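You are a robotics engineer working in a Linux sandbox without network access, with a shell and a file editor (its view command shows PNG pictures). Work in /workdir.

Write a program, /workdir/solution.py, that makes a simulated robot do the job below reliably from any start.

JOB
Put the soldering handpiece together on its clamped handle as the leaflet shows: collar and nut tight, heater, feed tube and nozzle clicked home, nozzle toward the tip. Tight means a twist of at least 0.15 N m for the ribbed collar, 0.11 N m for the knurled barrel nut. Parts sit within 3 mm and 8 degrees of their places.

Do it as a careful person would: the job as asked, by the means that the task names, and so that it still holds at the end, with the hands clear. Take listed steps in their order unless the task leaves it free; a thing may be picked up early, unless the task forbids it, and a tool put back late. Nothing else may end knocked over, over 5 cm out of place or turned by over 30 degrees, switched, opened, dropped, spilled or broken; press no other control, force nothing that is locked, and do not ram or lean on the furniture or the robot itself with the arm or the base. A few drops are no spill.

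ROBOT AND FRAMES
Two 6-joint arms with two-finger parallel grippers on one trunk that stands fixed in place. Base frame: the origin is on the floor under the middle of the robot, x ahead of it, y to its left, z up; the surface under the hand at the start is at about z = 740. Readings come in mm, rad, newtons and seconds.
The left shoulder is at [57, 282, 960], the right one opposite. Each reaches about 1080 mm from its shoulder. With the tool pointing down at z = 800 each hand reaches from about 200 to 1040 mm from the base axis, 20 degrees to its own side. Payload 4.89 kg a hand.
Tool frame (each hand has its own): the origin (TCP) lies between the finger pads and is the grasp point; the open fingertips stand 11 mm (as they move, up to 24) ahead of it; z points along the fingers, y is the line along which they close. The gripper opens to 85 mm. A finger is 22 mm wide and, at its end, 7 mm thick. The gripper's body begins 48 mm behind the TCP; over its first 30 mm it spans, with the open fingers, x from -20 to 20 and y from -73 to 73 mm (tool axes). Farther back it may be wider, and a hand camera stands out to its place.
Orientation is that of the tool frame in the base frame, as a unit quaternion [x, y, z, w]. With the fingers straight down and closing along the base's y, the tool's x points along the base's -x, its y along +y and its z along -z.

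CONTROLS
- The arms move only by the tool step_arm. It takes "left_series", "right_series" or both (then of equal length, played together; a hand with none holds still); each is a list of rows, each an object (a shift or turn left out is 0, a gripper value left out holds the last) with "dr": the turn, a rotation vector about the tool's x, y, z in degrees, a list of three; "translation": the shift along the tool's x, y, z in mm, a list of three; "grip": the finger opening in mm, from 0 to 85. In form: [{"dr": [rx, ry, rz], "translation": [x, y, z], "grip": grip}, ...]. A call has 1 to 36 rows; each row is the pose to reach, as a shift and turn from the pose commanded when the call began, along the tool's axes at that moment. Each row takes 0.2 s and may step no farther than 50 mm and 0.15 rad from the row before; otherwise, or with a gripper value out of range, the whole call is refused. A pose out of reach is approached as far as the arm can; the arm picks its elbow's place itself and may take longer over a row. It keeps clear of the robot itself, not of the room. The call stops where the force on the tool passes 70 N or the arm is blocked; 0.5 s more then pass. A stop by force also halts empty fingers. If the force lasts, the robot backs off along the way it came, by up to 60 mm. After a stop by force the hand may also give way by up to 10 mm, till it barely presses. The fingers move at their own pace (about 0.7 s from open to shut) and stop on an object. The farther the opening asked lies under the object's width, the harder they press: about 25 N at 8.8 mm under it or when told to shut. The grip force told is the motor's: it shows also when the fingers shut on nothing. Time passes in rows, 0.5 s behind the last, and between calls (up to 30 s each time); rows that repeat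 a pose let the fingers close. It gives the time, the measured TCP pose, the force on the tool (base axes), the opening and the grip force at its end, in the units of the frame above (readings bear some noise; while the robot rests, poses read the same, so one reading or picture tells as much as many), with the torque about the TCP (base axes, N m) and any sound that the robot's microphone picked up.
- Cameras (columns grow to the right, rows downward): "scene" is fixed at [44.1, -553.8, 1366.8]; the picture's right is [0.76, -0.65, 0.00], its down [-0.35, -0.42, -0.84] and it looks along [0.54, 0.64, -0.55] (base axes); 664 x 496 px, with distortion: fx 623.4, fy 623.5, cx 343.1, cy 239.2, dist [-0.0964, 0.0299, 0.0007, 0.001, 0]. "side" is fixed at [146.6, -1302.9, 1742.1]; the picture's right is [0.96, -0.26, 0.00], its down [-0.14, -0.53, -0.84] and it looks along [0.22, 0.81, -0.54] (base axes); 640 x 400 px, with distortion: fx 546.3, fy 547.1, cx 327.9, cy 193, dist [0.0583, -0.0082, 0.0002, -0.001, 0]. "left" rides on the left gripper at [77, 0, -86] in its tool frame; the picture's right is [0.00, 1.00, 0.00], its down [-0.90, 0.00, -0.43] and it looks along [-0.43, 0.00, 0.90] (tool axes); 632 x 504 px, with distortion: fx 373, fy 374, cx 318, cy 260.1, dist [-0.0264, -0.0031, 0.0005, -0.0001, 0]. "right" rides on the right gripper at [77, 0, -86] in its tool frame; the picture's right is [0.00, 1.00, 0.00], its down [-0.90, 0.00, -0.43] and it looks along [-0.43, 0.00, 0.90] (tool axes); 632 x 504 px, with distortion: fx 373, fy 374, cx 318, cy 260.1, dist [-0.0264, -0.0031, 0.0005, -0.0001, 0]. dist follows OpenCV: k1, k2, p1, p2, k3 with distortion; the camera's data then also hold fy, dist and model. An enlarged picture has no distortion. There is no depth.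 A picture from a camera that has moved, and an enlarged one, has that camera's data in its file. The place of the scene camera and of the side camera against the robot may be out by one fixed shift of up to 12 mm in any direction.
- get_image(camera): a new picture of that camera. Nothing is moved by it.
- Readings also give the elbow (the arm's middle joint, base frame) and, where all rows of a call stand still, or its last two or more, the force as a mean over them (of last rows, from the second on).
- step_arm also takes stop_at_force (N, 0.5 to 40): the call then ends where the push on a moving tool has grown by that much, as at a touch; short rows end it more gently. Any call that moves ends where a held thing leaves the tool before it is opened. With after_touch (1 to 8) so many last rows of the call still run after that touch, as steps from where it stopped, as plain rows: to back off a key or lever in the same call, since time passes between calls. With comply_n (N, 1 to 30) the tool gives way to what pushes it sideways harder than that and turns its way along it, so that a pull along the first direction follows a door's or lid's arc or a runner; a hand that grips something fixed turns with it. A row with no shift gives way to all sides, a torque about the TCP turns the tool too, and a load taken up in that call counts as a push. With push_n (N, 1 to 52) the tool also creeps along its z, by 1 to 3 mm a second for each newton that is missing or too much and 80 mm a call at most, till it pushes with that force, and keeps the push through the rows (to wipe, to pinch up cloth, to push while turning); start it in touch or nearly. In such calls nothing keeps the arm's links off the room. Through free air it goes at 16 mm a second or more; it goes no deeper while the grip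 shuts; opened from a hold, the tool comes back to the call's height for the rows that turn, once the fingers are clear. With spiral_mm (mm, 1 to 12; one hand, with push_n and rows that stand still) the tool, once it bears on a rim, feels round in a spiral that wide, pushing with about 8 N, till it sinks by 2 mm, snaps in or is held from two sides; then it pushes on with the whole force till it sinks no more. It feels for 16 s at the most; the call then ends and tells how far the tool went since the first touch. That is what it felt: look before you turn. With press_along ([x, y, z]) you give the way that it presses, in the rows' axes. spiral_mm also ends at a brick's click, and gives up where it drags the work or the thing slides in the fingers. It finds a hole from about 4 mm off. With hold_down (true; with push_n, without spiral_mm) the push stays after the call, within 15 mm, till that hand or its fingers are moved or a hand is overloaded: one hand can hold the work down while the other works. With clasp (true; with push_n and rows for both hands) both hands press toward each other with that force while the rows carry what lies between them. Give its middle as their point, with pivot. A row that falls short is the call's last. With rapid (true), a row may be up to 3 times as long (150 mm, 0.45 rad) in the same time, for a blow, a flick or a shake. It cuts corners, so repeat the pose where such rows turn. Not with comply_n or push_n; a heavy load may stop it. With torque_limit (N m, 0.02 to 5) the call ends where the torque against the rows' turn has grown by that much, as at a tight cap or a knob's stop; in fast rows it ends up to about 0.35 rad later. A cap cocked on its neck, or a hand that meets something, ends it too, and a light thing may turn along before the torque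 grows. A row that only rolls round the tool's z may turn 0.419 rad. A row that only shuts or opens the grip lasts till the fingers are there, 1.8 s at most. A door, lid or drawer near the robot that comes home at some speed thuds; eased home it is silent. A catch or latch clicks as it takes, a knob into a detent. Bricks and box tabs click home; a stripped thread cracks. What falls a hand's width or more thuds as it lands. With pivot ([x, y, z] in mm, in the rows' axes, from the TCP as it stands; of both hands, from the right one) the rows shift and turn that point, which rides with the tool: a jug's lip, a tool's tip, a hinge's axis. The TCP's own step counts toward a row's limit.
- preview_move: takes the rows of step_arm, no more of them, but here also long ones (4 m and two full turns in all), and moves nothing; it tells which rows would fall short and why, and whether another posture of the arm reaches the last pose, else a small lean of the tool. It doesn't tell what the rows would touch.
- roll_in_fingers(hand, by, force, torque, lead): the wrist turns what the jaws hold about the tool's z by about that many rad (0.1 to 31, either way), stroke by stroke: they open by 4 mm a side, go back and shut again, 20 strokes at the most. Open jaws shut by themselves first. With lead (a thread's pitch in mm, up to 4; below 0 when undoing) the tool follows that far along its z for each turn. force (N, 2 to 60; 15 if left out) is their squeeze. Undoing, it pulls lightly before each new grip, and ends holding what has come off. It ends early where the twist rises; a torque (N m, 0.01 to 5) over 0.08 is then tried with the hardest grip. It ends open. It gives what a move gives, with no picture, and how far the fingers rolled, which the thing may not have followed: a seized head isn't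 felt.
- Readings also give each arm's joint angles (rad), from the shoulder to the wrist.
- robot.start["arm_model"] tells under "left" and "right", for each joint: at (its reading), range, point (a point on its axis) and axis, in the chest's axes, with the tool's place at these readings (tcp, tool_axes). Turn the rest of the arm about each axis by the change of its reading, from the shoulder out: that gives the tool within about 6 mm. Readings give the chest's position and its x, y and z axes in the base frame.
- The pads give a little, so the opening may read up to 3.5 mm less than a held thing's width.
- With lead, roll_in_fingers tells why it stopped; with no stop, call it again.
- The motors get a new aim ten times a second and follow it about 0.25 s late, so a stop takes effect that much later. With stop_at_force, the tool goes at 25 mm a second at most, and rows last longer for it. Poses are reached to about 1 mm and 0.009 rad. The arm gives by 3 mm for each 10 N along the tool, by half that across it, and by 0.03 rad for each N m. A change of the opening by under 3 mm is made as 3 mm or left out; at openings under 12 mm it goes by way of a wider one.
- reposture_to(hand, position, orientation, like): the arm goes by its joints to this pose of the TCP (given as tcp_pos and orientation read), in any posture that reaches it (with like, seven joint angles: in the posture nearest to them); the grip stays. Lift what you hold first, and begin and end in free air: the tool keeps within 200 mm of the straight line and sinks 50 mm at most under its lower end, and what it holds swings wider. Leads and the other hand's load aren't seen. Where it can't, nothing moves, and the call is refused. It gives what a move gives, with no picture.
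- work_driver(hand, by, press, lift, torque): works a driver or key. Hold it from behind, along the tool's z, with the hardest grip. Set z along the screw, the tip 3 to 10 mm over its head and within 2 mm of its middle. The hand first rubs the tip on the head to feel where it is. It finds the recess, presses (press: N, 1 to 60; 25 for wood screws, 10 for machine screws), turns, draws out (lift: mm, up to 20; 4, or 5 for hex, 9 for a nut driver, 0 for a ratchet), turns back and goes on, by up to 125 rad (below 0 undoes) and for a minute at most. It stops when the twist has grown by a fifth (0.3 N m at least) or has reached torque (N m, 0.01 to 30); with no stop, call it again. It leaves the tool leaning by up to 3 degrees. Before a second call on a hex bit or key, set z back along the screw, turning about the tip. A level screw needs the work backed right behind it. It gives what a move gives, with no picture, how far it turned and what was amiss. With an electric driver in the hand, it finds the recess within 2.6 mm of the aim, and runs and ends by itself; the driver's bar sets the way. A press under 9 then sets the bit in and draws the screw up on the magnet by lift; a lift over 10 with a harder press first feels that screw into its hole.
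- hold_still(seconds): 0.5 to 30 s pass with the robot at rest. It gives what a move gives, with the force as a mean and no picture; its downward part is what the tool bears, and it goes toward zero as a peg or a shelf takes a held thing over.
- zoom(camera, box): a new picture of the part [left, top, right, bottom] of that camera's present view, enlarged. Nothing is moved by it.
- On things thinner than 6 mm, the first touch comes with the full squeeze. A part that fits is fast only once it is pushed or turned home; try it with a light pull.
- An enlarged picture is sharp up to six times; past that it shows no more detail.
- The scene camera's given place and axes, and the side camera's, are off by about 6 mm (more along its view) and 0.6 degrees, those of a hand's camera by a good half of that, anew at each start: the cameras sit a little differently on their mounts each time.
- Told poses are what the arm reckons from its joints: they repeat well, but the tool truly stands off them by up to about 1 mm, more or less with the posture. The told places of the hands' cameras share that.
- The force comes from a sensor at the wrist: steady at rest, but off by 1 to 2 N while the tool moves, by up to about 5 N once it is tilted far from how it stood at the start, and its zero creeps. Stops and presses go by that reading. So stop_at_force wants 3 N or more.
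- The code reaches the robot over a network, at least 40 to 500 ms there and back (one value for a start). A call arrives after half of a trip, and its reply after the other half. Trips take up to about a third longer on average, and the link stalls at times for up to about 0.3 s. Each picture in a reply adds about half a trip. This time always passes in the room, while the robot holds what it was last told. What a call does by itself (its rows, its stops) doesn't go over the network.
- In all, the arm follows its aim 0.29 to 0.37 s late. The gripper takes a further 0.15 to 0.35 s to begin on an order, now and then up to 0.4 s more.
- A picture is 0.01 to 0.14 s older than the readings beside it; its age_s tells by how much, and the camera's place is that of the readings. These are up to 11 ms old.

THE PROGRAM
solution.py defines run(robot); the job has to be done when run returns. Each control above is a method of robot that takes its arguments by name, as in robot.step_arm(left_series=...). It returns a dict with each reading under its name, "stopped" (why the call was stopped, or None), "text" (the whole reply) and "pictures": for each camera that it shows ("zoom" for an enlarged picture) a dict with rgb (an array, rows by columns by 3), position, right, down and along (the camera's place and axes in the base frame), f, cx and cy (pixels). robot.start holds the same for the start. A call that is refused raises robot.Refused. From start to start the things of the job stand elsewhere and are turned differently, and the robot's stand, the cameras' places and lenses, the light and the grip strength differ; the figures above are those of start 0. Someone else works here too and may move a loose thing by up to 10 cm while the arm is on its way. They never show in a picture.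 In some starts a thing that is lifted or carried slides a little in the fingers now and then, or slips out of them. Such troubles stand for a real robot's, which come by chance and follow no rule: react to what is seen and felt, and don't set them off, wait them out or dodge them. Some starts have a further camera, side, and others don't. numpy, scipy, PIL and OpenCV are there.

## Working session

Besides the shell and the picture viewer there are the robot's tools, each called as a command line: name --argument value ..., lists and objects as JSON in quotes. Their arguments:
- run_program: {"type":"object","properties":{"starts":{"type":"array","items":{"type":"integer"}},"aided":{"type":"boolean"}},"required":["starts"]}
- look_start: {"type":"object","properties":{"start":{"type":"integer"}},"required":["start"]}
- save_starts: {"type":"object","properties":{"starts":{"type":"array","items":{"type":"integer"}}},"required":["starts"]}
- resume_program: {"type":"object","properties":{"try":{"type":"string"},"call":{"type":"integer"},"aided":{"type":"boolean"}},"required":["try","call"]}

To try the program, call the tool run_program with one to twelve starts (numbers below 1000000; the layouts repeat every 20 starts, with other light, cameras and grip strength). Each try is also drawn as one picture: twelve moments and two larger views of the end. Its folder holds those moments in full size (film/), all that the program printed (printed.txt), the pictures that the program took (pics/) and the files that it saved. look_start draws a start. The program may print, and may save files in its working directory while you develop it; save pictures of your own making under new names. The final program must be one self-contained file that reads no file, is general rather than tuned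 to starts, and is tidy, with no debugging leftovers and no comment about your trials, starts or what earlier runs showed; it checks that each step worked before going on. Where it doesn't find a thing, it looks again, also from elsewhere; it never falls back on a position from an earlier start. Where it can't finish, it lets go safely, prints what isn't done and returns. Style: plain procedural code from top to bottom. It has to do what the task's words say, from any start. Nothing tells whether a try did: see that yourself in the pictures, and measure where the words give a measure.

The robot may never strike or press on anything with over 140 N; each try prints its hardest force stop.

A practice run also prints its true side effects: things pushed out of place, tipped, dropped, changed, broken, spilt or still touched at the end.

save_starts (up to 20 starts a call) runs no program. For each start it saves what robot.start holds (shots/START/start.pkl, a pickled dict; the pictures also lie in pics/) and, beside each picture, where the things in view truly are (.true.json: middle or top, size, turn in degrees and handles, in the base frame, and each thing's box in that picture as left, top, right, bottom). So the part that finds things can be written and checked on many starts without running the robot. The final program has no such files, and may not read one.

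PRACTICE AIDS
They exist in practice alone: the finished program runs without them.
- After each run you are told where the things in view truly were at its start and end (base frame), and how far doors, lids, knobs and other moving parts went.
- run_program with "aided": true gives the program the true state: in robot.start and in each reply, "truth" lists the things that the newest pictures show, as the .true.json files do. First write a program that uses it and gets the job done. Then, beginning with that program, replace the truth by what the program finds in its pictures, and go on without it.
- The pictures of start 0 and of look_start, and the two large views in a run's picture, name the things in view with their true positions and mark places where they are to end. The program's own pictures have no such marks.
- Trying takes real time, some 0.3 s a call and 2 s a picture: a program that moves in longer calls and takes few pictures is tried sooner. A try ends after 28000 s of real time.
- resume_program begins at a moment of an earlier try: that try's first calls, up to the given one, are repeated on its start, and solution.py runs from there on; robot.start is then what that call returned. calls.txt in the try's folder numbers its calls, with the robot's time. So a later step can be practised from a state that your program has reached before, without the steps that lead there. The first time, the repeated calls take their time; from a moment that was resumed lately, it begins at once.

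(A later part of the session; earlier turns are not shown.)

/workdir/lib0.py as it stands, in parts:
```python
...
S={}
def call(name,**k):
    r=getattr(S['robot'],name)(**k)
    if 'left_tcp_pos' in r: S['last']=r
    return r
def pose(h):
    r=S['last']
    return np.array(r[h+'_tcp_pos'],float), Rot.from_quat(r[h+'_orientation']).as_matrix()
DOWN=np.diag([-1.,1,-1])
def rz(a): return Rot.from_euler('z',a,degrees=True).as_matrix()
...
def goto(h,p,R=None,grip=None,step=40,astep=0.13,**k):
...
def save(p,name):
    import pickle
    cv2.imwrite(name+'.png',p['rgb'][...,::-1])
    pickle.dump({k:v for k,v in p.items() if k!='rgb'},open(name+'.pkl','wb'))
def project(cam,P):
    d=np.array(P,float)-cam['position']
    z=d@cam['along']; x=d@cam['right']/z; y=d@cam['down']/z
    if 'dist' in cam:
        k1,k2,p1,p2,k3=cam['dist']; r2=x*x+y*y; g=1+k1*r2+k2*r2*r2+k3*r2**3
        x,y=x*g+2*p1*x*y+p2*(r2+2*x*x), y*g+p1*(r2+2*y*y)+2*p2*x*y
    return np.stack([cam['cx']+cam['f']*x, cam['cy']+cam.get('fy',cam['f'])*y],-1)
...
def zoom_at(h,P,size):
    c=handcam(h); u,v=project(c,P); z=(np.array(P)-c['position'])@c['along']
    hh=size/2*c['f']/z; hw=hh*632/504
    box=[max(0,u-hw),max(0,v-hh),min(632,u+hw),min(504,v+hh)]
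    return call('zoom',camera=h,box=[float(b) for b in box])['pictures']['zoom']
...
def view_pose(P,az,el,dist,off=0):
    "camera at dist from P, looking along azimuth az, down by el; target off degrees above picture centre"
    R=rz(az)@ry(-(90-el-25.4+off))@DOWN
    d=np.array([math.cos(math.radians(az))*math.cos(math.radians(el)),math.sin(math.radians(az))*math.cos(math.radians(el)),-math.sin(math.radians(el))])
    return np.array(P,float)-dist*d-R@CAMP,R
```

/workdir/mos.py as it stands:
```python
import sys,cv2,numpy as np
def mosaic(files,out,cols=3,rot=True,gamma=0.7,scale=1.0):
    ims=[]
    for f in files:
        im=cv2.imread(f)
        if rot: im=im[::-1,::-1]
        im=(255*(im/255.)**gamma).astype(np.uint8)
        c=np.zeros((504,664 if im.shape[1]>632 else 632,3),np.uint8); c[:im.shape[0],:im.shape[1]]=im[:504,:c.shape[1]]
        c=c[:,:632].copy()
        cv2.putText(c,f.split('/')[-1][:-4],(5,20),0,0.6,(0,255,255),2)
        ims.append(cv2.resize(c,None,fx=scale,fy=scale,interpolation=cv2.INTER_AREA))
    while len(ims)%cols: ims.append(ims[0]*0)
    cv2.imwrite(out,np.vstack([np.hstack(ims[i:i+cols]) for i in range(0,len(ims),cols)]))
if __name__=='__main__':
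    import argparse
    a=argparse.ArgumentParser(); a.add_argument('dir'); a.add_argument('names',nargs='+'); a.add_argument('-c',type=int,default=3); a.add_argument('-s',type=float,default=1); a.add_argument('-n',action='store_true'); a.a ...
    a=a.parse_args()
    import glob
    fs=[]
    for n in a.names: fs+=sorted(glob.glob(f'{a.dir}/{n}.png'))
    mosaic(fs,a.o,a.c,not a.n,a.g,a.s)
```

View /workdir/tmp/m.png

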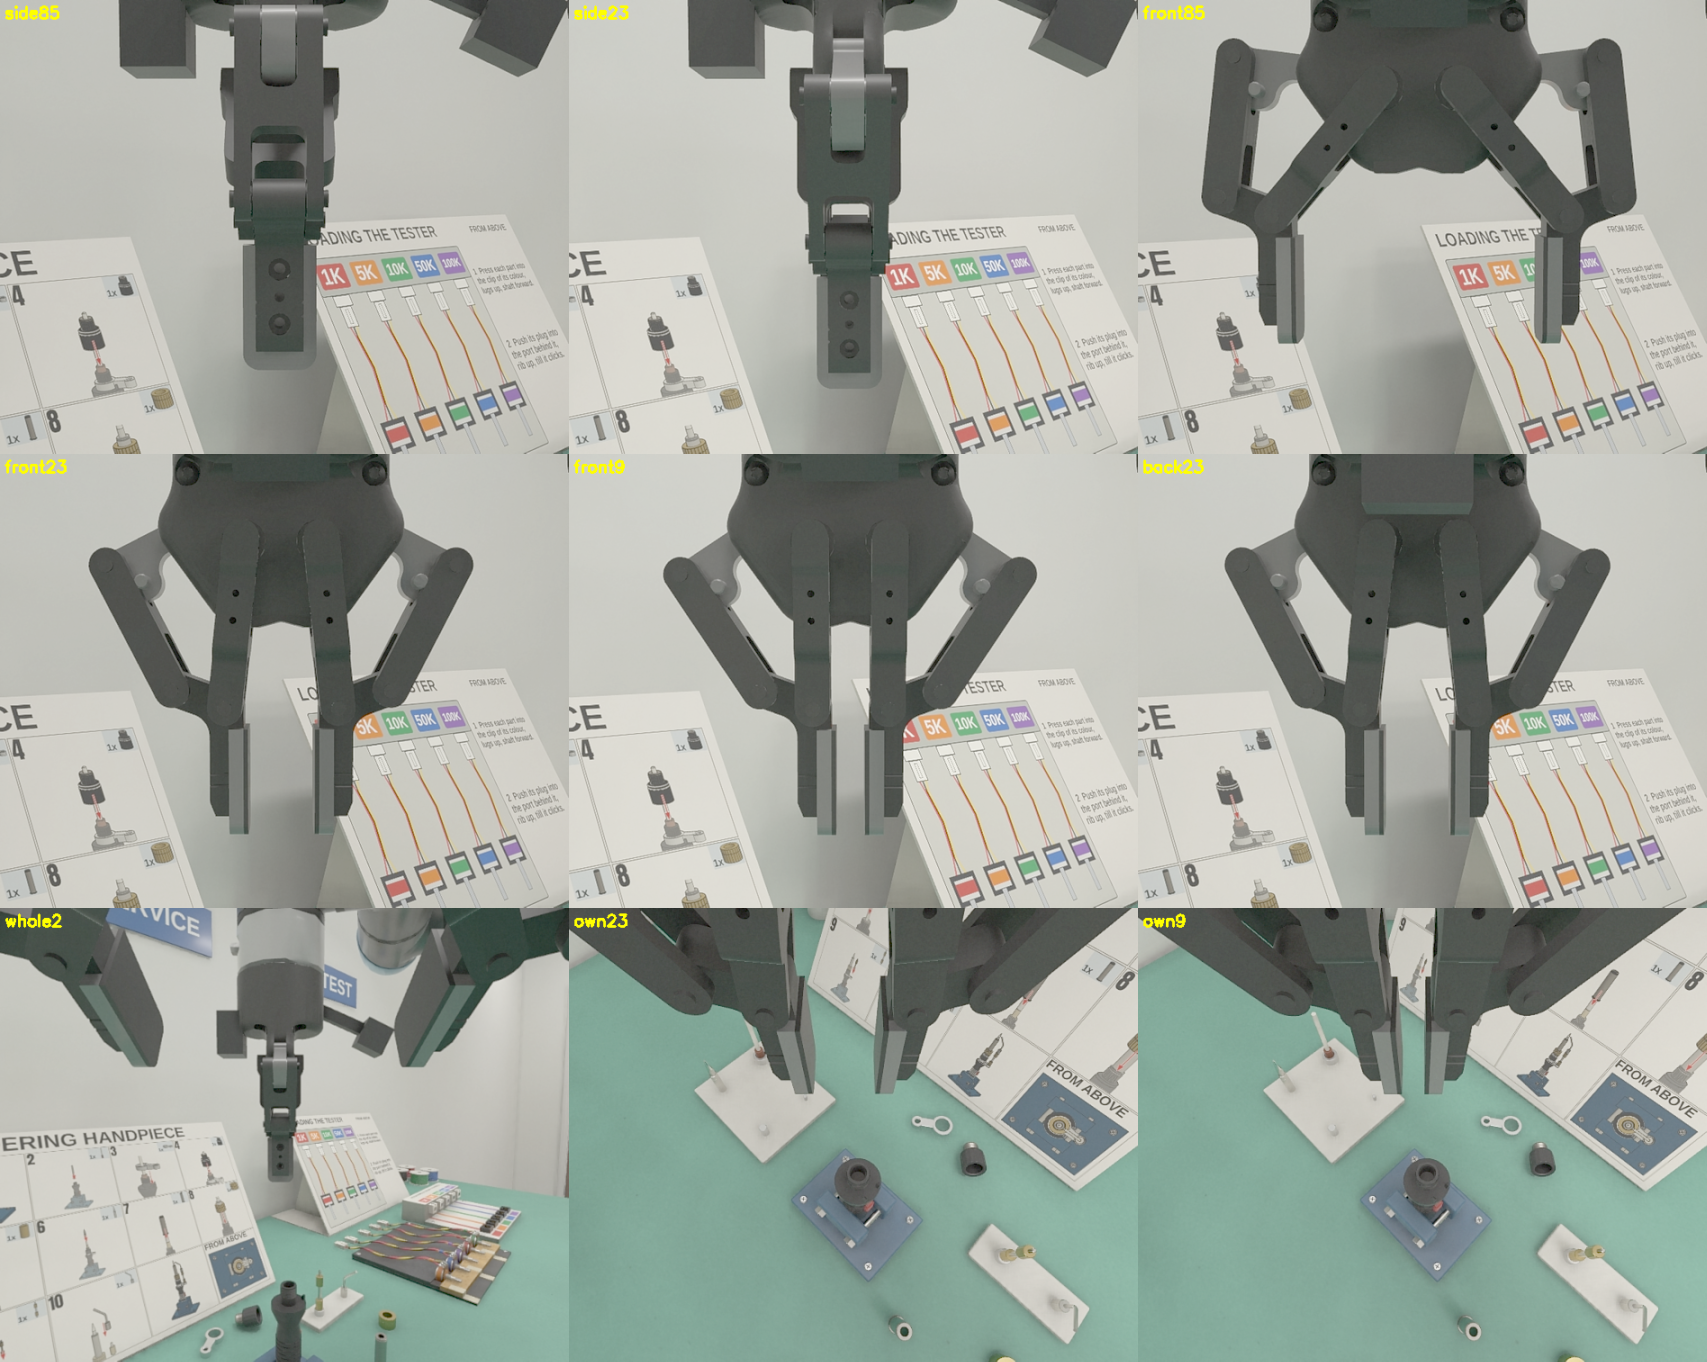

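```bash
cd /workdir; mkdir -p src
cat > src/10_geometry.py <<'E'
# ---------------------------------------------------------------- frames

def frame(p=(0, 0, 0), R=None):
    T = np.eye(4)
    T[:3, 3] = p
    if R is not None:
        T[:3, :3] = R
    return T


def shift(x=0.0, y=0.0, z=0.0):
    return frame((x, y, z))


def turn(axis, degrees):
    return frame(R=Rotation.from_euler(axis, degrees, degrees=True).as_matrix())


def nudge(x):
    """A small motion: a shift in mm and a rotation vector in degrees."""
    return frame(x[:3], Rotation.from_rotvec(np.radians(x[3:6])).as_matrix())


def inv(T):
    return frame(-T[:3, :3].T @ T[:3, 3], T[:3, :3].T)


def apply(T, points):
    return np.asarray(points, float) @ T[:3, :3].T + T[:3, 3]


def rotvec(T):
    return np.degrees(Rotation.from_matrix(T[:3, :3]).as_rotvec())


def heading(v):
    return math.degrees(math.atan2(v[1], v[0]))


def wrap(degrees):
    return (degrees + 180.0) % 360.0 - 180.0


def lean(T):
    """Angle between a frame's z axis and the vertical."""
    return math.degrees(math.acos(np.clip(T[2, 2], -1, 1)))


# ---------------------------------------------------------------- solids

def lathe(profile, at=None, drawn=True):
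    """A turned solid from its closed (radius, height) profile."""
    profile = np.array(profile, float)
    low = profile[:, 1].min() - 1
    size = np.ceil((profile.max(0) - (0, low) + 1) * 10).astype(int)
    grid = np.zeros((size[1], size[0]), np.uint8)
    cv2.fillPoly(grid, [np.round((profile - (0, low)) * 10).astype(np.int32)], 1)
    grid = cv2.erode(grid, np.ones((3, 3), np.uint8), borderType=cv2.BORDER_REPLICATE)
    return {'profile': profile, 'low': low, 'grid': grid > 0, 'drawn': drawn,
            'at': np.eye(4) if at is None else at}


def block(xs, ys, zs, at=None, drawn=True):
    return {'span': np.array([xs, ys, zs], float).T, 'drawn': drawn,
            'at': np.eye(4) if at is None else at}


def inside(solid, points, margin=0.0):
    q = apply(inv(solid['at']), points)
    if 'span' in solid:
        return np.all((q > solid['span'][0] + 0.1 - margin) & (q < solid['span'][1] - 0.1 + margin), axis=-1)
    rows, cols = solid['grid'].shape
    r = np.minimum(np.round(np.hypot(q[..., 0], q[..., 1]) * 10), cols - 1).astype(int)
    z = np.clip(np.round((q[..., 2] - solid['low']) * 10), 0, rows - 1).astype(int)
    return solid['grid'][z, r]


def segment(a, b, gap):
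    a, b = np.array(a, float), np.array(b, float)
    length = np.linalg.norm(b - a)
    n = max(1, int(length / gap))
    t = (np.arange(n)[:, None] + 0.5) / n
    return np.hstack([a + t * (b - a), np.tile((b - a) / length, (n, 1))])


def solid_edges(solid, eye, gap):
    """Points with tangents along a solid's creases and its contour as seen from eye."""
    pieces = []
    if 'span' in solid:
        lo, hi = solid['span']
        for k in range(3):
            for u, v in itertools.product((lo, hi), repeat=2):
                a = np.zeros(3)
                a[k], a[k - 1], a[k - 2] = lo[k], u[k - 1], v[k - 2]
                b = a.copy()
                b[k] = hi[k]
                pieces.append(segment(a, b, gap))
    else:
        e = apply(inv(solid['at']), eye)
        far, bearing = max(math.hypot(e[0], e[1]), 1e-6), math.atan2(e[1], e[0])
        profile = solid['profile']
        for (r0, z0), (r1, z1) in zip(profile, np.roll(profile, -1, axis=0)):
            if r0 > 0.4:
                a = np.linspace(0, 2 * np.pi, max(12, int(2 * np.pi * r0 / gap)), endpoint=False)
                pieces.append(np.stack([r0 * np.cos(a), r0 * np.sin(a), z0 + 0 * a,
                                        -np.sin(a), np.cos(a), 0 * a], 1))
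            if z1 - z0 > 0.9 and r0 + r1 > 0:
                c = (r0 + (r1 - r0) / (z1 - z0) * (e[2] - z0)) / far
                for a in ((bearing - math.acos(c), bearing + math.acos(c)) if abs(c) < 1 else ()):
                    pieces.append(segment((r0 * math.cos(a), r0 * math.sin(a), z0),
                                          (r1 * math.cos(a), r1 * math.sin(a), z1), gap))
    e = np.vstack(pieces)
    return np.hstack([apply(solid['at'], e[:, :3]), e[:, 3:] @ solid['at'][:3, :3].T])


RAY_STEPS = np.concatenate([np.arange(0.3, 6, 0.3), np.arange(6, 30, 0.8), np.arange(30, 130, 2.0)])


def outline(body, T, hiders=(), gap=0.8):
    """The visible edges of a body; T and the hiders' frames lead into the camera's frame."""
    eye = inv(T)[:3, 3]
    e = np.vstack([solid_edges(s, eye, gap) for s in body if s['drawn']])
    for other, U in [(body, T)] + list(hiders):
        M = inv(U) @ T
        way = eye - e[:, :3]
        way /= np.linalg.norm(way, axis=1, keepdims=True)
        rays = apply(M, e[:, None, :3] + RAY_STEPS[None, :, None] * way[:, None, :])
        hidden = np.zeros(len(e), bool)
        for s in other:
            hidden |= inside(s, rays).any(1)
        e = e[~hidden]
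    return e
E
cat > src/30_vision.py <<'E'
# ---------------------------------------------------------------- pictures and edge fitting

def prepare(raw):
    """A reply's picture as a pinhole view with its told camera frame."""
    rgb = np.ascontiguousarray(raw['rgb'], dtype=np.uint8)
    f, centre = float(raw['f']), np.array([raw['cx'], raw['cy']], float)
    if raw.get('dist') is not None:
        K = np.array([[f, 0, centre[0]], [0, raw.get('fy', f), centre[1]], [0, 0, 1]])
        square = K.copy()
        square[1, 1] = f
        rgb = cv2.undistort(rgb, K, np.array(raw['dist'], float), None, square)
    axes = Rotation.from_matrix(np.array([raw['right'], raw['down'], raw['along']], float).T).as_matrix()
    tone = cv2.GaussianBlur(np.sqrt(rgb.astype(np.float32) + 6) * 16, (0, 0), 0.9)
    return {'rgb': rgb, 'tone': tone, 'f': f, 'centre': centre, 'told': frame(raw['position'], axes)}


def pixels(view, points):
    """Pixel places of points given in the camera's frame."""
    return view['centre'] + view['f'] * points[..., :2] / np.maximum(points[..., 2:], 1.0)


def edge_pixels(view, edges, T):
    a = pixels(view, apply(T, edges[:, :3]))
    t = pixels(view, apply(T, edges[:, :3] + 0.05 * edges[:, 3:])) - a
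    t /= np.linalg.norm(t, axis=1, keepdims=True) + 1e-9
    return a, np.stack([-t[:, 1], t[:, 0]], 1)


def in_picture(view, uv, border=3):
    rows, cols = view['rgb'].shape[:2]
    return np.all((uv > border) & (uv < (cols - 1 - border, rows - 1 - border)), axis=-1)


def sample(image, uv):
    uv = np.asarray(uv, np.float32)
    return cv2.remap(image, uv[..., 0], uv[..., 1], cv2.INTER_LINEAR, borderMode=cv2.BORDER_REPLICATE)


def edge_field(view, shrink=1):
    """Two maps that give, per pixel, how clear an edge is and which way it runs."""
    if ('field', shrink) not in view:
        tone = view['tone']
        if shrink > 1:
            rows, cols = (n // shrink * shrink for n in tone.shape[:2])
            tone = cv2.resize(tone[:rows, :cols], (cols // shrink, rows // shrink), interpolation=cv2.INTER_AREA)
        gx, gy = (cv2.Sobel(tone, cv2.CV_32F, *d, scale=0.125) for d in ((1, 0), (0, 1)))
        xx, yy, xy = (gx * gx).sum(2), (gy * gy).sum(2), (gx * gy).sum(2)
        total = xx + yy + max(2.0, 6 * float(np.percentile(xx + yy, 40))) * shrink
        view['field', shrink] = np.dstack([(xx - yy) / total, 2 * xy / total])
    return view['field', shrink]


def doubled(normals):
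    return np.stack([normals[:, 0] ** 2 - normals[:, 1] ** 2, 2 * normals[:, 0] * normals[:, 1]], 1)


def agreement(view, body, T, hiders=()):
    """How well the picture bears out a body's edges: about 0 for chance, 1 at best."""
    edges = outline(body, T, hiders)
    uv, normals = edge_pixels(view, edges, T)
    seen = in_picture(view, uv)
    if seen.sum() < 12:
        return 0.0
    return float((sample(edge_field(view), uv[None, seen])[0] * doubled(normals[seen])).sum(1).mean())


def slide(view, body, T, reach, hiders=(), shrink=2):
    """Slides a body's outline over the picture by up to reach mm; gives the best score and frame."""
    edges = outline(body, T, hiders)
    field = edge_field(view, shrink)
    if len(edges) < 12:
        return 0.0, T
    depth = apply(T, edges[:, :3])[:, 2].mean()
    n = int(reach * view['f'] / depth / shrink) + 1
    uv, normals = edge_pixels(view, edges, T)
    seen = in_picture(view, uv, -n * shrink)
    if seen.sum() < 12:
        return 0.0, T
    cells = np.round((uv[seen] + 0.5) / shrink - 0.5).astype(int)
    lo, hi = cells.min(0), cells.max(0)
    stencil = np.zeros((hi[1] - lo[1] + 1, hi[0] - lo[0] + 1, 2), np.float32)
    np.add.at(stencil, (cells[:, 1] - lo[1], cells[:, 0] - lo[0]), doubled(normals[seen]) / seen.sum())
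    window = cv2.warpAffine(field, np.float32([[1, 0, n - lo[0]], [0, 1, n - lo[1]]]),
                            (int(hi[0] - lo[0] + 1 + 2 * n), int(hi[1] - lo[1] + 1 + 2 * n)), flags=cv2.INTER_NEAREST)
    score = cv2.matchTemplate(window, stencil, cv2.TM_CCORR)
    row, col = np.unravel_index(score.argmax(), score.shape)
    step = shrink * depth / view['f']
    return float(score[row, col]), shift((col - n) * step, (row - n) * step) @ T


def match_edges(view, edges, T, reach):
    """For each model point the nearest clear edge along its normal, with a weight."""
    uv, normals = edge_pixels(view, edges, T)
    seen = in_picture(view, uv, reach + 2)
    edges, uv, normals = edges[seen], uv[seen], normals[seen]
    if not len(edges):
        return edges, uv, normals, np.zeros(0)
    offsets = np.arange(-reach - 1, reach + 1.01, 0.5)
    line = uv[:, None] + offsets[None, :, None] * normals[:, None]
    along = normals[:, None, ::-1] * (1.5, -1.5)
    tone = sum(sample(view['tone'], line + k * along) for k in (-1, 0, 1)) / 3
    slope = np.linalg.norm(tone[:, 2:] - tone[:, :-2], axis=2)
    mid = slope[:, 1:-1]
    peak = (mid >= slope[:, :-2]) & (mid > slope[:, 2:])
    merit = peak * mid / (mid + 4.0) * np.exp(-0.5 * (offsets[2:-2] / (0.7 * reach)) ** 2)
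    k, i = merit.argmax(1), np.arange(len(edges))
    before, top, after = slope[i, k], slope[i, k + 1], slope[i, k + 2]
    found = offsets[2:-2][k] + 0.25 * (before - after) / np.minimum(before - 2 * top + after, -1e-6)
    good = merit[i, k] > 0
    return edges[good], (uv + found[:, None] * normals)[good], normals[good], (top ** 2 / (top ** 2 + 9.0))[good]


def fit(sights, x, spread, reaches=(6, 4, 2.5, 2)):
    """Fits the numbers x so that bodies' edges fall on the pictures' edges.

    A sight is (view, body, x -> the body's frame in the camera's, hiders); spread
    tells how far each number is expected to lie from where it begins."""
    x = np.array(x, float)
    first, spread = x.copy(), np.array(spread, float)
    for reach in reaches:
        models = [outline(body, place(x), hiders) for _, body, place, hiders in sights]
        for _ in range(2):
            H, g = np.diag(1 / spread ** 2), (x - first) / spread ** 2
            for (view, _, place, _), model in zip(sights, models):
                T = place(x)
                edges, target, normals, weight = match_edges(view, model, T, reach)
                if len(edges) < 4:
                    continue
                uv = pixels(view, apply(T, edges[:, :3]))
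                miss = ((uv - target) * normals).sum(1)
                J = np.stack([((pixels(view, apply(place(x + d), edges[:, :3])) - uv) * normals).sum(1) / 1e-3
                              for d in np.eye(len(x)) * 1e-3], 1)
                weight = weight / (1 + (miss / (0.35 * reach)) ** 2) / 4.0
                H += J.T @ (J * weight[:, None])
                g += J.T @ (miss * weight)
            x -= np.linalg.solve(H, g)
    return x
E
cat > src/00_head.py <<'E'
"""Assembles the soldering handpiece on its clamped handle."""
import itertools
import math

import cv2
import numpy as np
from scipy.spatial.transform import Rotation

E
cat > dev.py <<'E'
import glob,pickle,json,os
for f in sorted(glob.glob('/workdir/src/[0-8]*.py')): exec(compile(open(f).read(),f,'exec'))
np.set_printoptions(precision=2,suppress=True,linewidth=150)
def load(path):
    if os.path.exists(path+'.pkl'): d=pickle.load(open(path+'.pkl','rb'))
    else: d=json.load(open(path+'.json'))
    d['rgb']=cv2.imread(path+'.png')[...,::-1]
    return prepare(d)
def draw(view,items,gamma=.7,up=1):
    im=(255*(view['rgb'][...,::-1]/255.)**gamma).astype(np.uint8).copy()
    if up!=1: im=cv2.resize(im,None,fx=up,fy=up,interpolation=cv2.INTER_CUBIC)
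    for k,it in enumerate(items):
        body,T=it[:2]; hid=it[2] if len(it)>2 else ()
        e=outline(body,T,hid); uv,_=edge_pixels(view,e,T)
        for u in uv[in_picture(view,uv)]: cv2.circle(im,tuple(np.round(((u+.5)*up-.5)*16).astype(int)),13,[(0,0,255),(255,0,255),(0,255,255),(255,255,0)][k%4],-1,cv2.LINE_AA,4)
    return im
def sheet(ims,out='tmp/m.png',cols=3,scale=1,rot=True):
    ims=[cv2.resize(i[::-1,::-1] if rot else i,None,fx=scale,fy=scale,interpolation=cv2.INTER_AREA) for i in ims]
    while len(ims)%cols: ims.append(ims[0]*0)
    cv2.imwrite(out,np.vstack([np.hstack(ims[i:i+cols]) for i in range(0,len(ims),cols)]))
def section(view,T,rmax,z0,z1,s=12,gamma=.6):
    "image on the plane through the body's axis that faces the camera, with mm ticks"
    e=inv(T)[:3,3]; a=math.atan2(e[1],e[0])+math.pi/2
    r,z=np.meshgrid(np.arange(-rmax,rmax,1/s),np.arange(z1,z0,-1/s))
    P=np.stack([r*math.cos(a),r*math.sin(a),z],-1)
    im=sample(view['rgb'],pixels(view,apply(T,P)))[...,::-1]
    im=(255*(im/255.)**gamma).astype(np.uint8).copy()
    for zz in range(int(z0)+1,int(z1)):
        y=int(round((z1-zz)*s)); cv2.line(im,(0,y),(14 if zz%5==0 else 6,y),(0,0,255),1)
        if zz%5==0: cv2.putText(im,str(zz),(15,y+4),0,.4,(0,0,255),1)
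    return im
E
cat > tmp/geo1.py <<'E'
exec(open('dev.py').read())
D='runs/004_start13/'
SP=[lathe([(2.9,0),(4.5,0),(4.5,14.5),(4,15),(2.9,15)])]
NUT=[lathe([(8.3,0),(11.5,0),(11.5,15),(6.8,15),(6.8,10),(8.3,10)])]
BAR=[lathe([(5,0),(7.5,0),(7.5,1.2),(6.4,1.2),(6.4,49.5),(5.9,50),(3.6,50),(3.6,47),(5,47)])]
items=[(SP,[411,-28],['spacer','spacer_top']),(NUT,[550,-155],['nut','nut_top']),(BAR,[513,-67],['barrel','barrel_top'])]
from scipy.optimize import least_squares
obs=[]
for k,(b,p,ns) in enumerate(items):
    for n in ns:
        v=load(D+n); T=inv(v['told'])@shift(*p,740)
        s,T2=slide(v,b,T,8); print(n,s,T2[:3,3]-T[:3,3]); obs.append((k,v,T2))
def pl(k,v): return lambda x: inv(v['told']@nudge(x[:6]))@shift(*(np.array(items[k][1])+x[6+2*k:8+2*k]),740)
sp=np.array([2,2,2,.25,.25,.25]+[.4]*6)
x=least_squares(lambda x:np.concatenate([(pl(k,v)(x)-T)[:2,3]/.2 for k,v,T in obs]+[x/sp]),np.zeros(12)).x
print(x,[ (pl(k,v)(x)-T)[:2,3] for k,v,T in obs])
x=fit([(v,items[k][0],pl(k,v),()) for k,v,T in obs],x,sp); print(x)
np.save('tmp/cal4.npy',x[:6])
sheet([draw(v,[(items[k][0],pl(k,v)(x))]) for k,v,T in obs])
E
python3 tmp/geo1.py
```

```text
spacer 0.8965471982955933 [1.88 0.   0.  ]
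spacer_top 0.8675957322120667 [2.66 0.63 0.  ]
nut 0.7736480832099915 [2.34 0.31 0.  ]
nut_top 0.7914028167724609 [2.97 0.47 0.  ]
barrel 0.8408925533294678 [ 1.92 -0.27  0.  ]
barrel_top 0.7793253064155579 [2.36 0.34 0.  ]
[-1.83 -0.03 -0.01 -0.02 -0.16  0.14  0.58  0.08  0.46  0.24  0.22 -0.27] [array([0.14, 0.16]), array([-0.17, -0.09]), array([ 0.28, -0.16]), array([-0.34, -0.05]), array([0.21, 0.31]), array([-0.15, -0.16])]
[-2.66  0.59 -1.35  0.08  0.14 -0.3   0.9   0.52  0.89  0.41  0.34  0.04]
```

View /workdir/tmp/m.png

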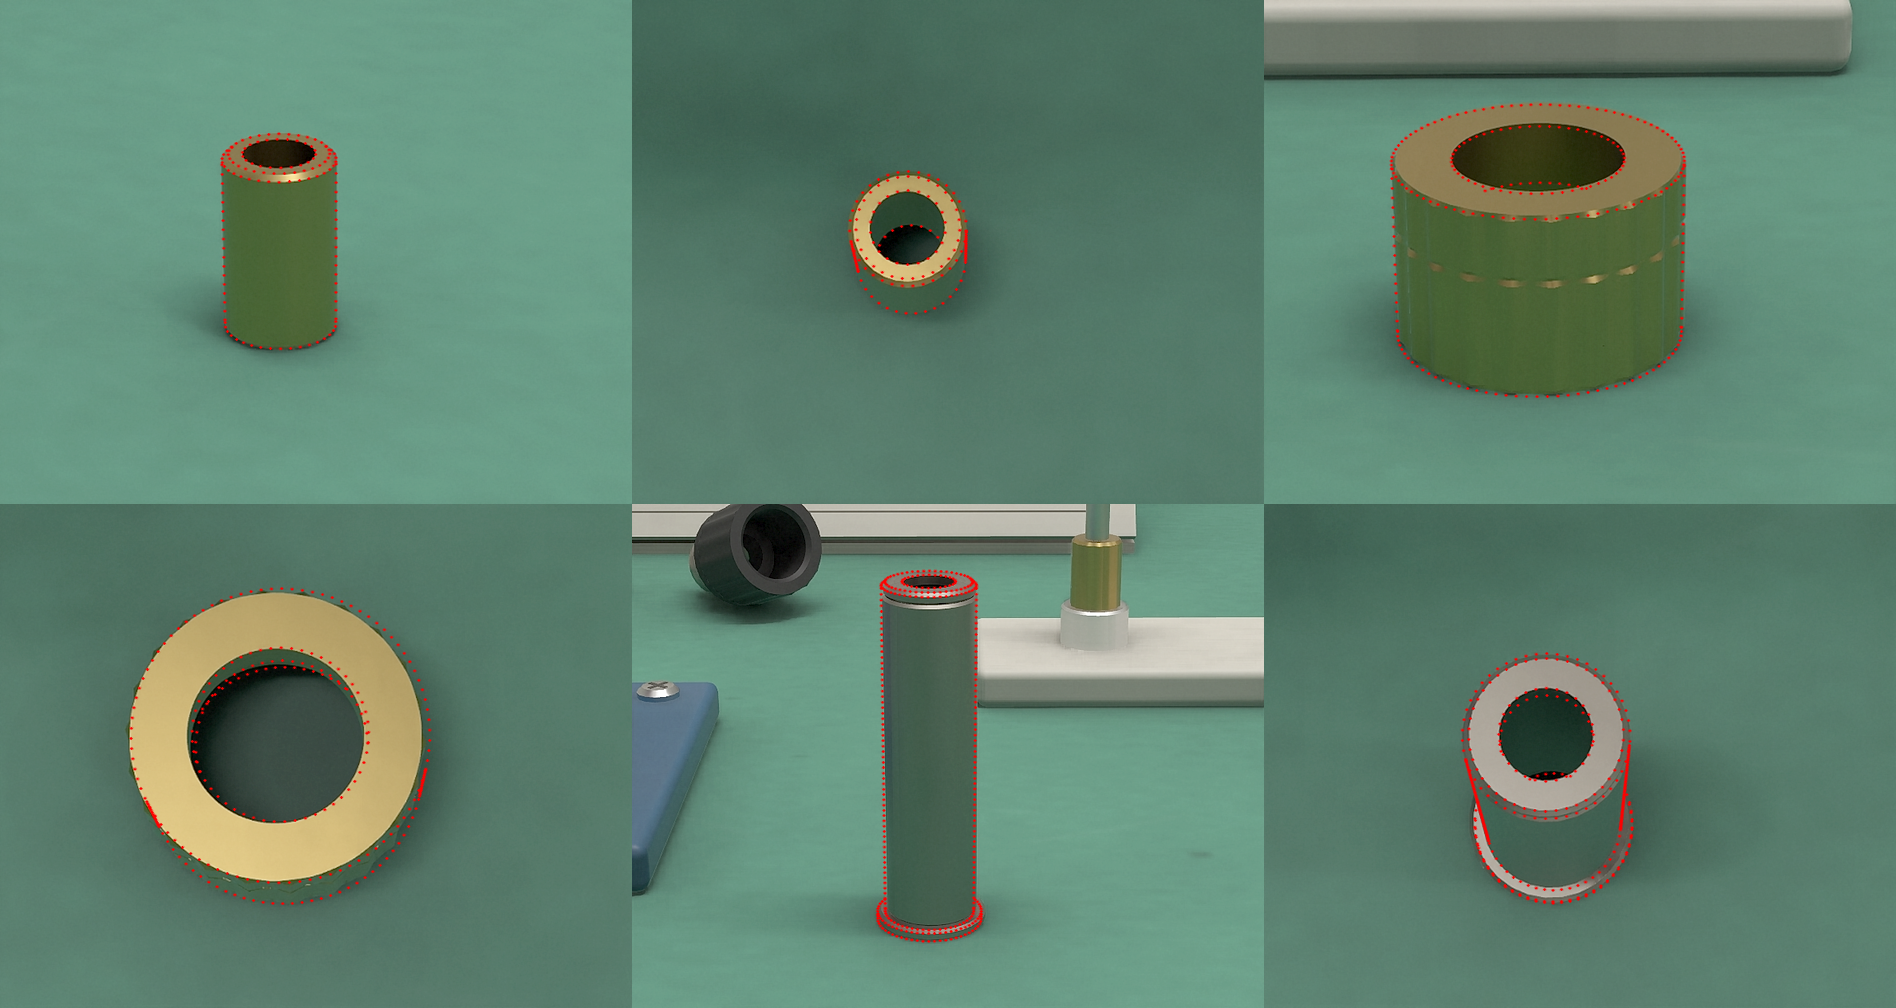

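```bash
cd /workdir; cat lib0.py > solution.py; cat >> solution.py <<'E'
def shot(h,name,P,az,el,dist,size,off=0):
    p,R=view_pose(P,az,el,dist,off)
    p0,R0=pose(h)
    if np.linalg.norm(p-p0)>60:
        goto(h,[p0[0],p0[1],max(p0[2],940)])
        goto(h,[p[0],p[1],max(p[2],940)],R)
    r=goto(h,p,R)
    print(name,p.round(),pose(h)[0],r['stopped'],[l for l in r['text'].split('\n') if 'leant' in l or 'short' in l])
    save(zoom_at(h,P,size),name)
def tool(h,P):
    p,R=pose(h); return p+R@np.array(P)
def run(robot):
    S['robot']=robot; S['last']=robot.start
    goto('left',[450,350,1150],DOWN)
    for h,s in (('right',1),('left',-1)):
        c=h[0]
        H=[560,40,860]
        for k,a in enumerate((-80,0,80,160)):
            goto(h,[560,40,930],rz(a*s)@DOWN)
            save(zoom_at(h,[560,40,790],190),f'{c}_yaw{k}')
        goto(h,[560,40,930],DOWN)
        for g in (85,40,23,9,0):
            goto(h,[560,40,930],DOWN,grip=g); r=call('hold_still',seconds=.5); print(g,r[h+'_gripper_width'])
            save(zoom_at(h,tool(h,[0,0,5]),50 if g<30 else 110),f'{c}_fing{g}')
        goto(h,[560,40,930],DOWN,grip=85)
        shot(h,c+'_top',[560,40,800],0,88,260,130)
        shot(h,c+'_obl',[560,40,810],45*s,45,280,190)
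        shot(h,c+'_ha',H,0,8,200,50)
        shot(h,c+'_hb',H,80*s,12,200,50)
        shot(h,c+'_hc',H,45*s,50,170,50)
        shot(h,c+'_htop',H,0,88,170,45)
        if h=='right':
            shot(h,'tube',[625,-100,780],0,20,200,80)
            shot(h,'tube_top',[625,-100,790],0,65,200,50)
            shot(h,'nozzle',[620,-160,775],80,20,200,70)
            shot(h,'nozzle_top',[620,-160,775],0,80,200,60)
            shot(h,'nozzle_obl',[620,-160,775],40,55,200,60)
            shot(h,'stand2',[625,-130,748],0,80,240,120)
            shot(h,'nut',[550,-155,747],0,25,200,40)
            shot(h,'nut_top',[550,-155,747],0,80,200,40)
            shot(h,'barrel',[513,-67,765],0,20,220,70)
            shot(h,'barrel_top',[513,-67,780],0,75,200,40)
            shot(h,'spacer',[411,-28,747],45,25,200,40)
            shot(h,'spacer_top',[411,-28,747],0,80,200,40)
            shot(h,'collar_top',[684,-20,753],0,88,200,50)
            shot(h,'collar_in',[684,-20,753],35,35,200,50)
            shot(h,'collar_side',[684,-20,753],-50,55,200,50)
            shot(h,'bracket_top',[689,36,744],0,88,200,60)
            shot(h,'bracket',[689,36,744],34,50,220,60)
        else:
            shot(h,'heater',[610,240,787],-30,20,220,95)
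            shot(h,'heater_top',[610,240,787],0,60,220,70)
            shot(h,'tip',[550,240,776],-30,20,200,75)
            shot(h,'tip_top',[550,240,776],0,60,200,55)
            shot(h,'plate',[580,210,750],0,80,220,150)
        goto(h,pose(h)[0]+[0,0,150]); goto(h,[450,-250*s,1100],DOWN)
E
cat > dev_shape.py <<'E'
exec(open('dev.py').read())
def all_edges(body,eye,gap): return np.vstack([solid_edges(s,eye,gap) for s in body if s['drawn']])
def fit_shape(sights,P,reaches=(8,5,3,2,2),gap=.5):
    "P: dict name->(value,spread); sight=(view, p->body, p->T)"
    names=list(P); x=np.array([P[n][0] for n in names],float); first=x.copy(); spread=np.array([P[n][1] for n in names],float)
    class Track(dict):
        def __getitem__(s,k): s.used.add(k); return dict.__getitem__(s,k)
    def mk(x):
        t=Track(zip(names,x)); t.used=set(); return t
    for reach in reaches:
      for it in range(2):
        H,g=np.diag(1/spread**2),(x-first)/spread**2; rms=[]
        for view,mb,mt in sights:
            p=mk(x); body=mb(p); ub=set(p.used); T=mt(p); eye=inv(T)[:3,3]
            e=all_edges(body,eye,gap); vis=outline(body,T,(),gap)
            key={tuple(r):i for i,r in enumerate(e)}
            m,target,normals,w=match_edges(view,vis,T,reach)
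            if len(m)<4: rms.append(-1); continue
            idx=np.array([key[tuple(r)] for r in m])
            uv=pixels(view,apply(T,m[:,:3])); miss=((uv-target)*normals).sum(1)
            J=np.zeros((len(m),len(x)))
            for n in p.used:
                j=names.index(n)
                for h in (1e-4,-1e-4):
                    y=x.copy(); y[j]+=h; q=mk(y)
                    e2=all_edges(mb(q),eye,gap) if n in ub else e
                    if len(e2)==len(e):
                        J[:,j]=((pixels(view,apply(mt(q),e2[idx,:3]))-uv)*normals).sum(1)/h; break
            w=w/(1+(miss/(.35*reach))**2)/4
            H+=J.T@(J*w[:,None]); g+=J.T@(miss*w); rms.append(np.median(abs(miss)))
        x-=np.linalg.solve(H,g)
    sd=np.sqrt(np.diag(np.linalg.inv(H)))
    print('med',np.array(rms)); print(' '.join(f'{n}={v:.2f}'+(f'(+-{s:.2f})' if s>.1 else '') for n,v,s in zip(names,x,sd)))
    return dict(zip(names,x))
E
```

```text
(no output)
```

run_program --starts '[13]'

```text
start 13: the program ran to its end; ended at 222 s after 177 calls; force stops 0; side effects: none; picture: runs/006_start13/film.png
truly, at the start (base frame, mm): feed bracket middle [689.0, 36.0, 744.0], turned 124.0 degrees; brass spacer middle [411.0, -28.0, 747.0], turned 52.0 degrees; soldering tip middle [550.0, 240.0, 776.0], turned 90.0 degrees; steel barrel middle [513.0, -67.0, 765.0], turned -5.0 degrees; ceramic heater middle [610.0, 240.0, 787.0], turned -90.0 degrees; ribbed collar middle [684.0, -20.0, 753.0], turned 78.0 degrees; knurled barrel nut middle [550.0, -155.0, 747.0], turned 63.0 degrees; feed tube middle [625.0, -100.0, 780.0], turned -90.0 degrees; bent nozzle middle [616.0, -160.0, 772.0], turned 0.0 degrees; orange-banded potentiometer middle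 [529.0, -313.0, 761.0], turned -90.0 degrees; leaflet middle [832.0, 88.0, 873.0], turned -90.0 degrees; blue-banded potentiometer middle [529.0, -359.0, 761.0], turned -90.0 degrees; orange-sleeved lead middle [637.0, -313.0, 760.0]; blue-sleeved lead middle [637.0, -359.0, 760.0]; purple-banded potentiometer middle [529.0, -405.0, 761.0], turned -90.0 degrees; tub of rivets middle [871.0, 409.0, 769.0], turned -77.0 degrees
truly, at the end (base frame, mm): feed bracket middle [689.0, 36.0, 744.0], turned 124.0 degrees; brass spacer middle [411.0, -28.0, 747.0], turned 52.0 degrees; soldering tip middle [550.0, 240.0, 776.0], turned 90.0 degrees; steel barrel middle [513.0, -67.0, 765.0], turned -5.0 degrees; ceramic heater middle [610.0, 240.0, 787.0], turned -90.0 degrees; ribbed collar middle [684.0, -20.0, 753.0], turned 78.0 degrees; knurled barrel nut middle [550.0, -155.0, 747.0], turned 63.0 degrees; feed tube middle [625.0, -100.0, 780.0], turned -90.0 degrees; bent nozzle middle [616.0, -160.0, 772.0], turned 0.0 degrees; orange-banded potentiometer middle [529.0, -313.0, 761.0], turned -90.0 degrees; blue-banded potentiometer middle [529.0, -359.0, 761.0], turned -90.0 degrees; purple-banded potentiometer middle [529.0, -405.0, 761.0], turned -90.0 degrees; orange-sleeved lead middle [637.0, -313.0, 760.0]; blue-sleeved lead middle [637.0, -359.0, 760.0]; red-banded potentiometer middle [529.0, -451.0, 761.0], turned -90.0 degrees; purple-sleeved lead middle [637.0, -405.0, 760.0]
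85 85.3
40 39.7
23 22.9
9 9.2
0 0.0
r_top [587.  40. 950.] [586.9  39.4 950. ] None []
r_obl [492. -28. 953.] [491.7 -28.4 952.1] None []
r_ha [476.  40. 905.] [476.3  40.3 905.3] None []
r_hb [546. -39. 911.] [545.7 -38.7 910.4] None []
r_hc [551.  31. 926.] [549.7  30.4 926.4] None []
r_htop [591.  40. 920.] [591.5  40.  921.1] None []
tube [ 552. -100.  841.] [ 552.2 -100.2  841.1] None []
tube_top [ 617. -100.  885.] [ 616.  -100.5  884.4] None []
nozzle [ 607. -232.  836.] [ 607.3 -231.7  836.1] None []
nozzle_top [ 637. -160.  869.] [ 636.6 -159.4  868.5] None []
nozzle_obl [ 601. -176.  867.] [ 601.3 -176.3  867.9] None []
stand2 [ 635. -130.  881.] [ 635.2 -130.   880.2] None []
nut [ 483. -155.  814.] [ 482.9 -154.9  813.9] None []
nut_top [ 567. -155.  841.] [ 567.  -154.8  840.4] None []
barrel [421. -67. 833.] [420.8 -67.4 832.8] None []
barrel_top [521. -67. 875.] [521.3 -67.  874.4] None []
spacer [364. -75. 814.] [363.5 -74.9 813.9] None []
spacer_top [428. -28. 841.] [428.4 -28.3 840.5] None []
collar_top [714. -20. 843.] [713.4 -19.8 843.1] None []
collar_in [639. -51. 831.] [639.1 -51.  831.1] None []
collar_side [668.  -1. 845.] [668.6  -1.4 844.6] None []
bracket_top [719.  36. 834.] [717.   35.3 834.2] None []
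bracket [652.  11. 849.] [651.9  10.8 848.7] None []
85 85.3
40 40.3
23 23.1
9 8.8
0 0.0
l_top [587.  40. 950.] [586.8  40.2 950.6] None []
l_obl [492. 108. 953.] [491.9 107.9 952.4] None []
l_ha [476.  40. 905.] [476.7  39.6 904.7] None []
l_hb [546. 119. 911.] [545.7 119.5 910.5] None []
l_hc [551.  49. 926.] [551.   49.3 925.7] None []
l_htop [591.  40. 920.] [590.8  40.1 920.8] None []
heater [531. 286. 855.] [530.4 285.5 854.8] None []
heater_top [584. 240. 898.] [583.9 240.  897.9] None []
tip [487. 276. 837.] [486.9 276.3 836.8] None []
tip_top [534. 240. 870.] [533.6 239.8 870.3] None []
plate [593. 210. 863.] [593.1 210.2 863.9] None []
```

```bash
cd /workdir; cat > tmp/geo2.py <<'E'
exec(open('dev_shape.py').read())
D='runs/006_start13/'
def handle(p):
    zs,zt=p['zs'],p['zt']
    b=[lathe([(0,60),(p['rw'],60),(p['rw'],zs-p['hc']-p['hk']),(p['rs'],zs-p['hc']),(p['rs'],zs),(p['rn'],zs),(p['rn'],zt-11),(p['rt'],zt-11),(p['rt'],zt),(p['rc'],zt),(p['ri'],zt-p['dc']),(p['ri'],zt-12),(0,zt-12)])]
    for sx in (-1,1):
        for sy in (-1,1):
            b.append(lathe([(0,8),(p['sr'],8),(p['sr'],p['sz']),(0,p['sz'])],shift(sx*p['sx'],sy*p['sy'],0)))
        b.append(block(sorted((sx*p['j0'],sx*p['j1'])),(-p['jy'],p['jy']),(8,p['jz']),drawn=False))
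    b.append(block((-p['px'],p['px']),(-p['py'],p['py']),(0,8),drawn=False))
    return b
P=dict(zs=(110,3),zt=(128,3),rw=(11,1),hc=(5,1),hk=(16,2),rs=(17,.5),rn=(7.7,.3),rt=(8,.3),rc=(6.2,.3),ri=(5.3,.3),dc=(1,.3),sr=(3.2,.5),sz=(9.5,1),sx=(30,1),sy=(45,1),j0=(11,1),j1=(25,1),jy=(25,1),jz=(45,1),px=(39,1),py=(54,1))
p0={k:v[0] for k,v in P.items()}
cal=np.load('tmp/cal4.npy')
ims=[]
for n in ['r_yaw1','r_top','r_obl','r_ha','r_hb','r_hc']:
    v=load(D+n); T=inv(v['told']@nudge(cal))@shift(560,40,740); ims.append(draw(v,[(handle(p0),T)],.5))
sheet(ims)
E
python3 tmp/geo2.py
```

```text
(no output)
```

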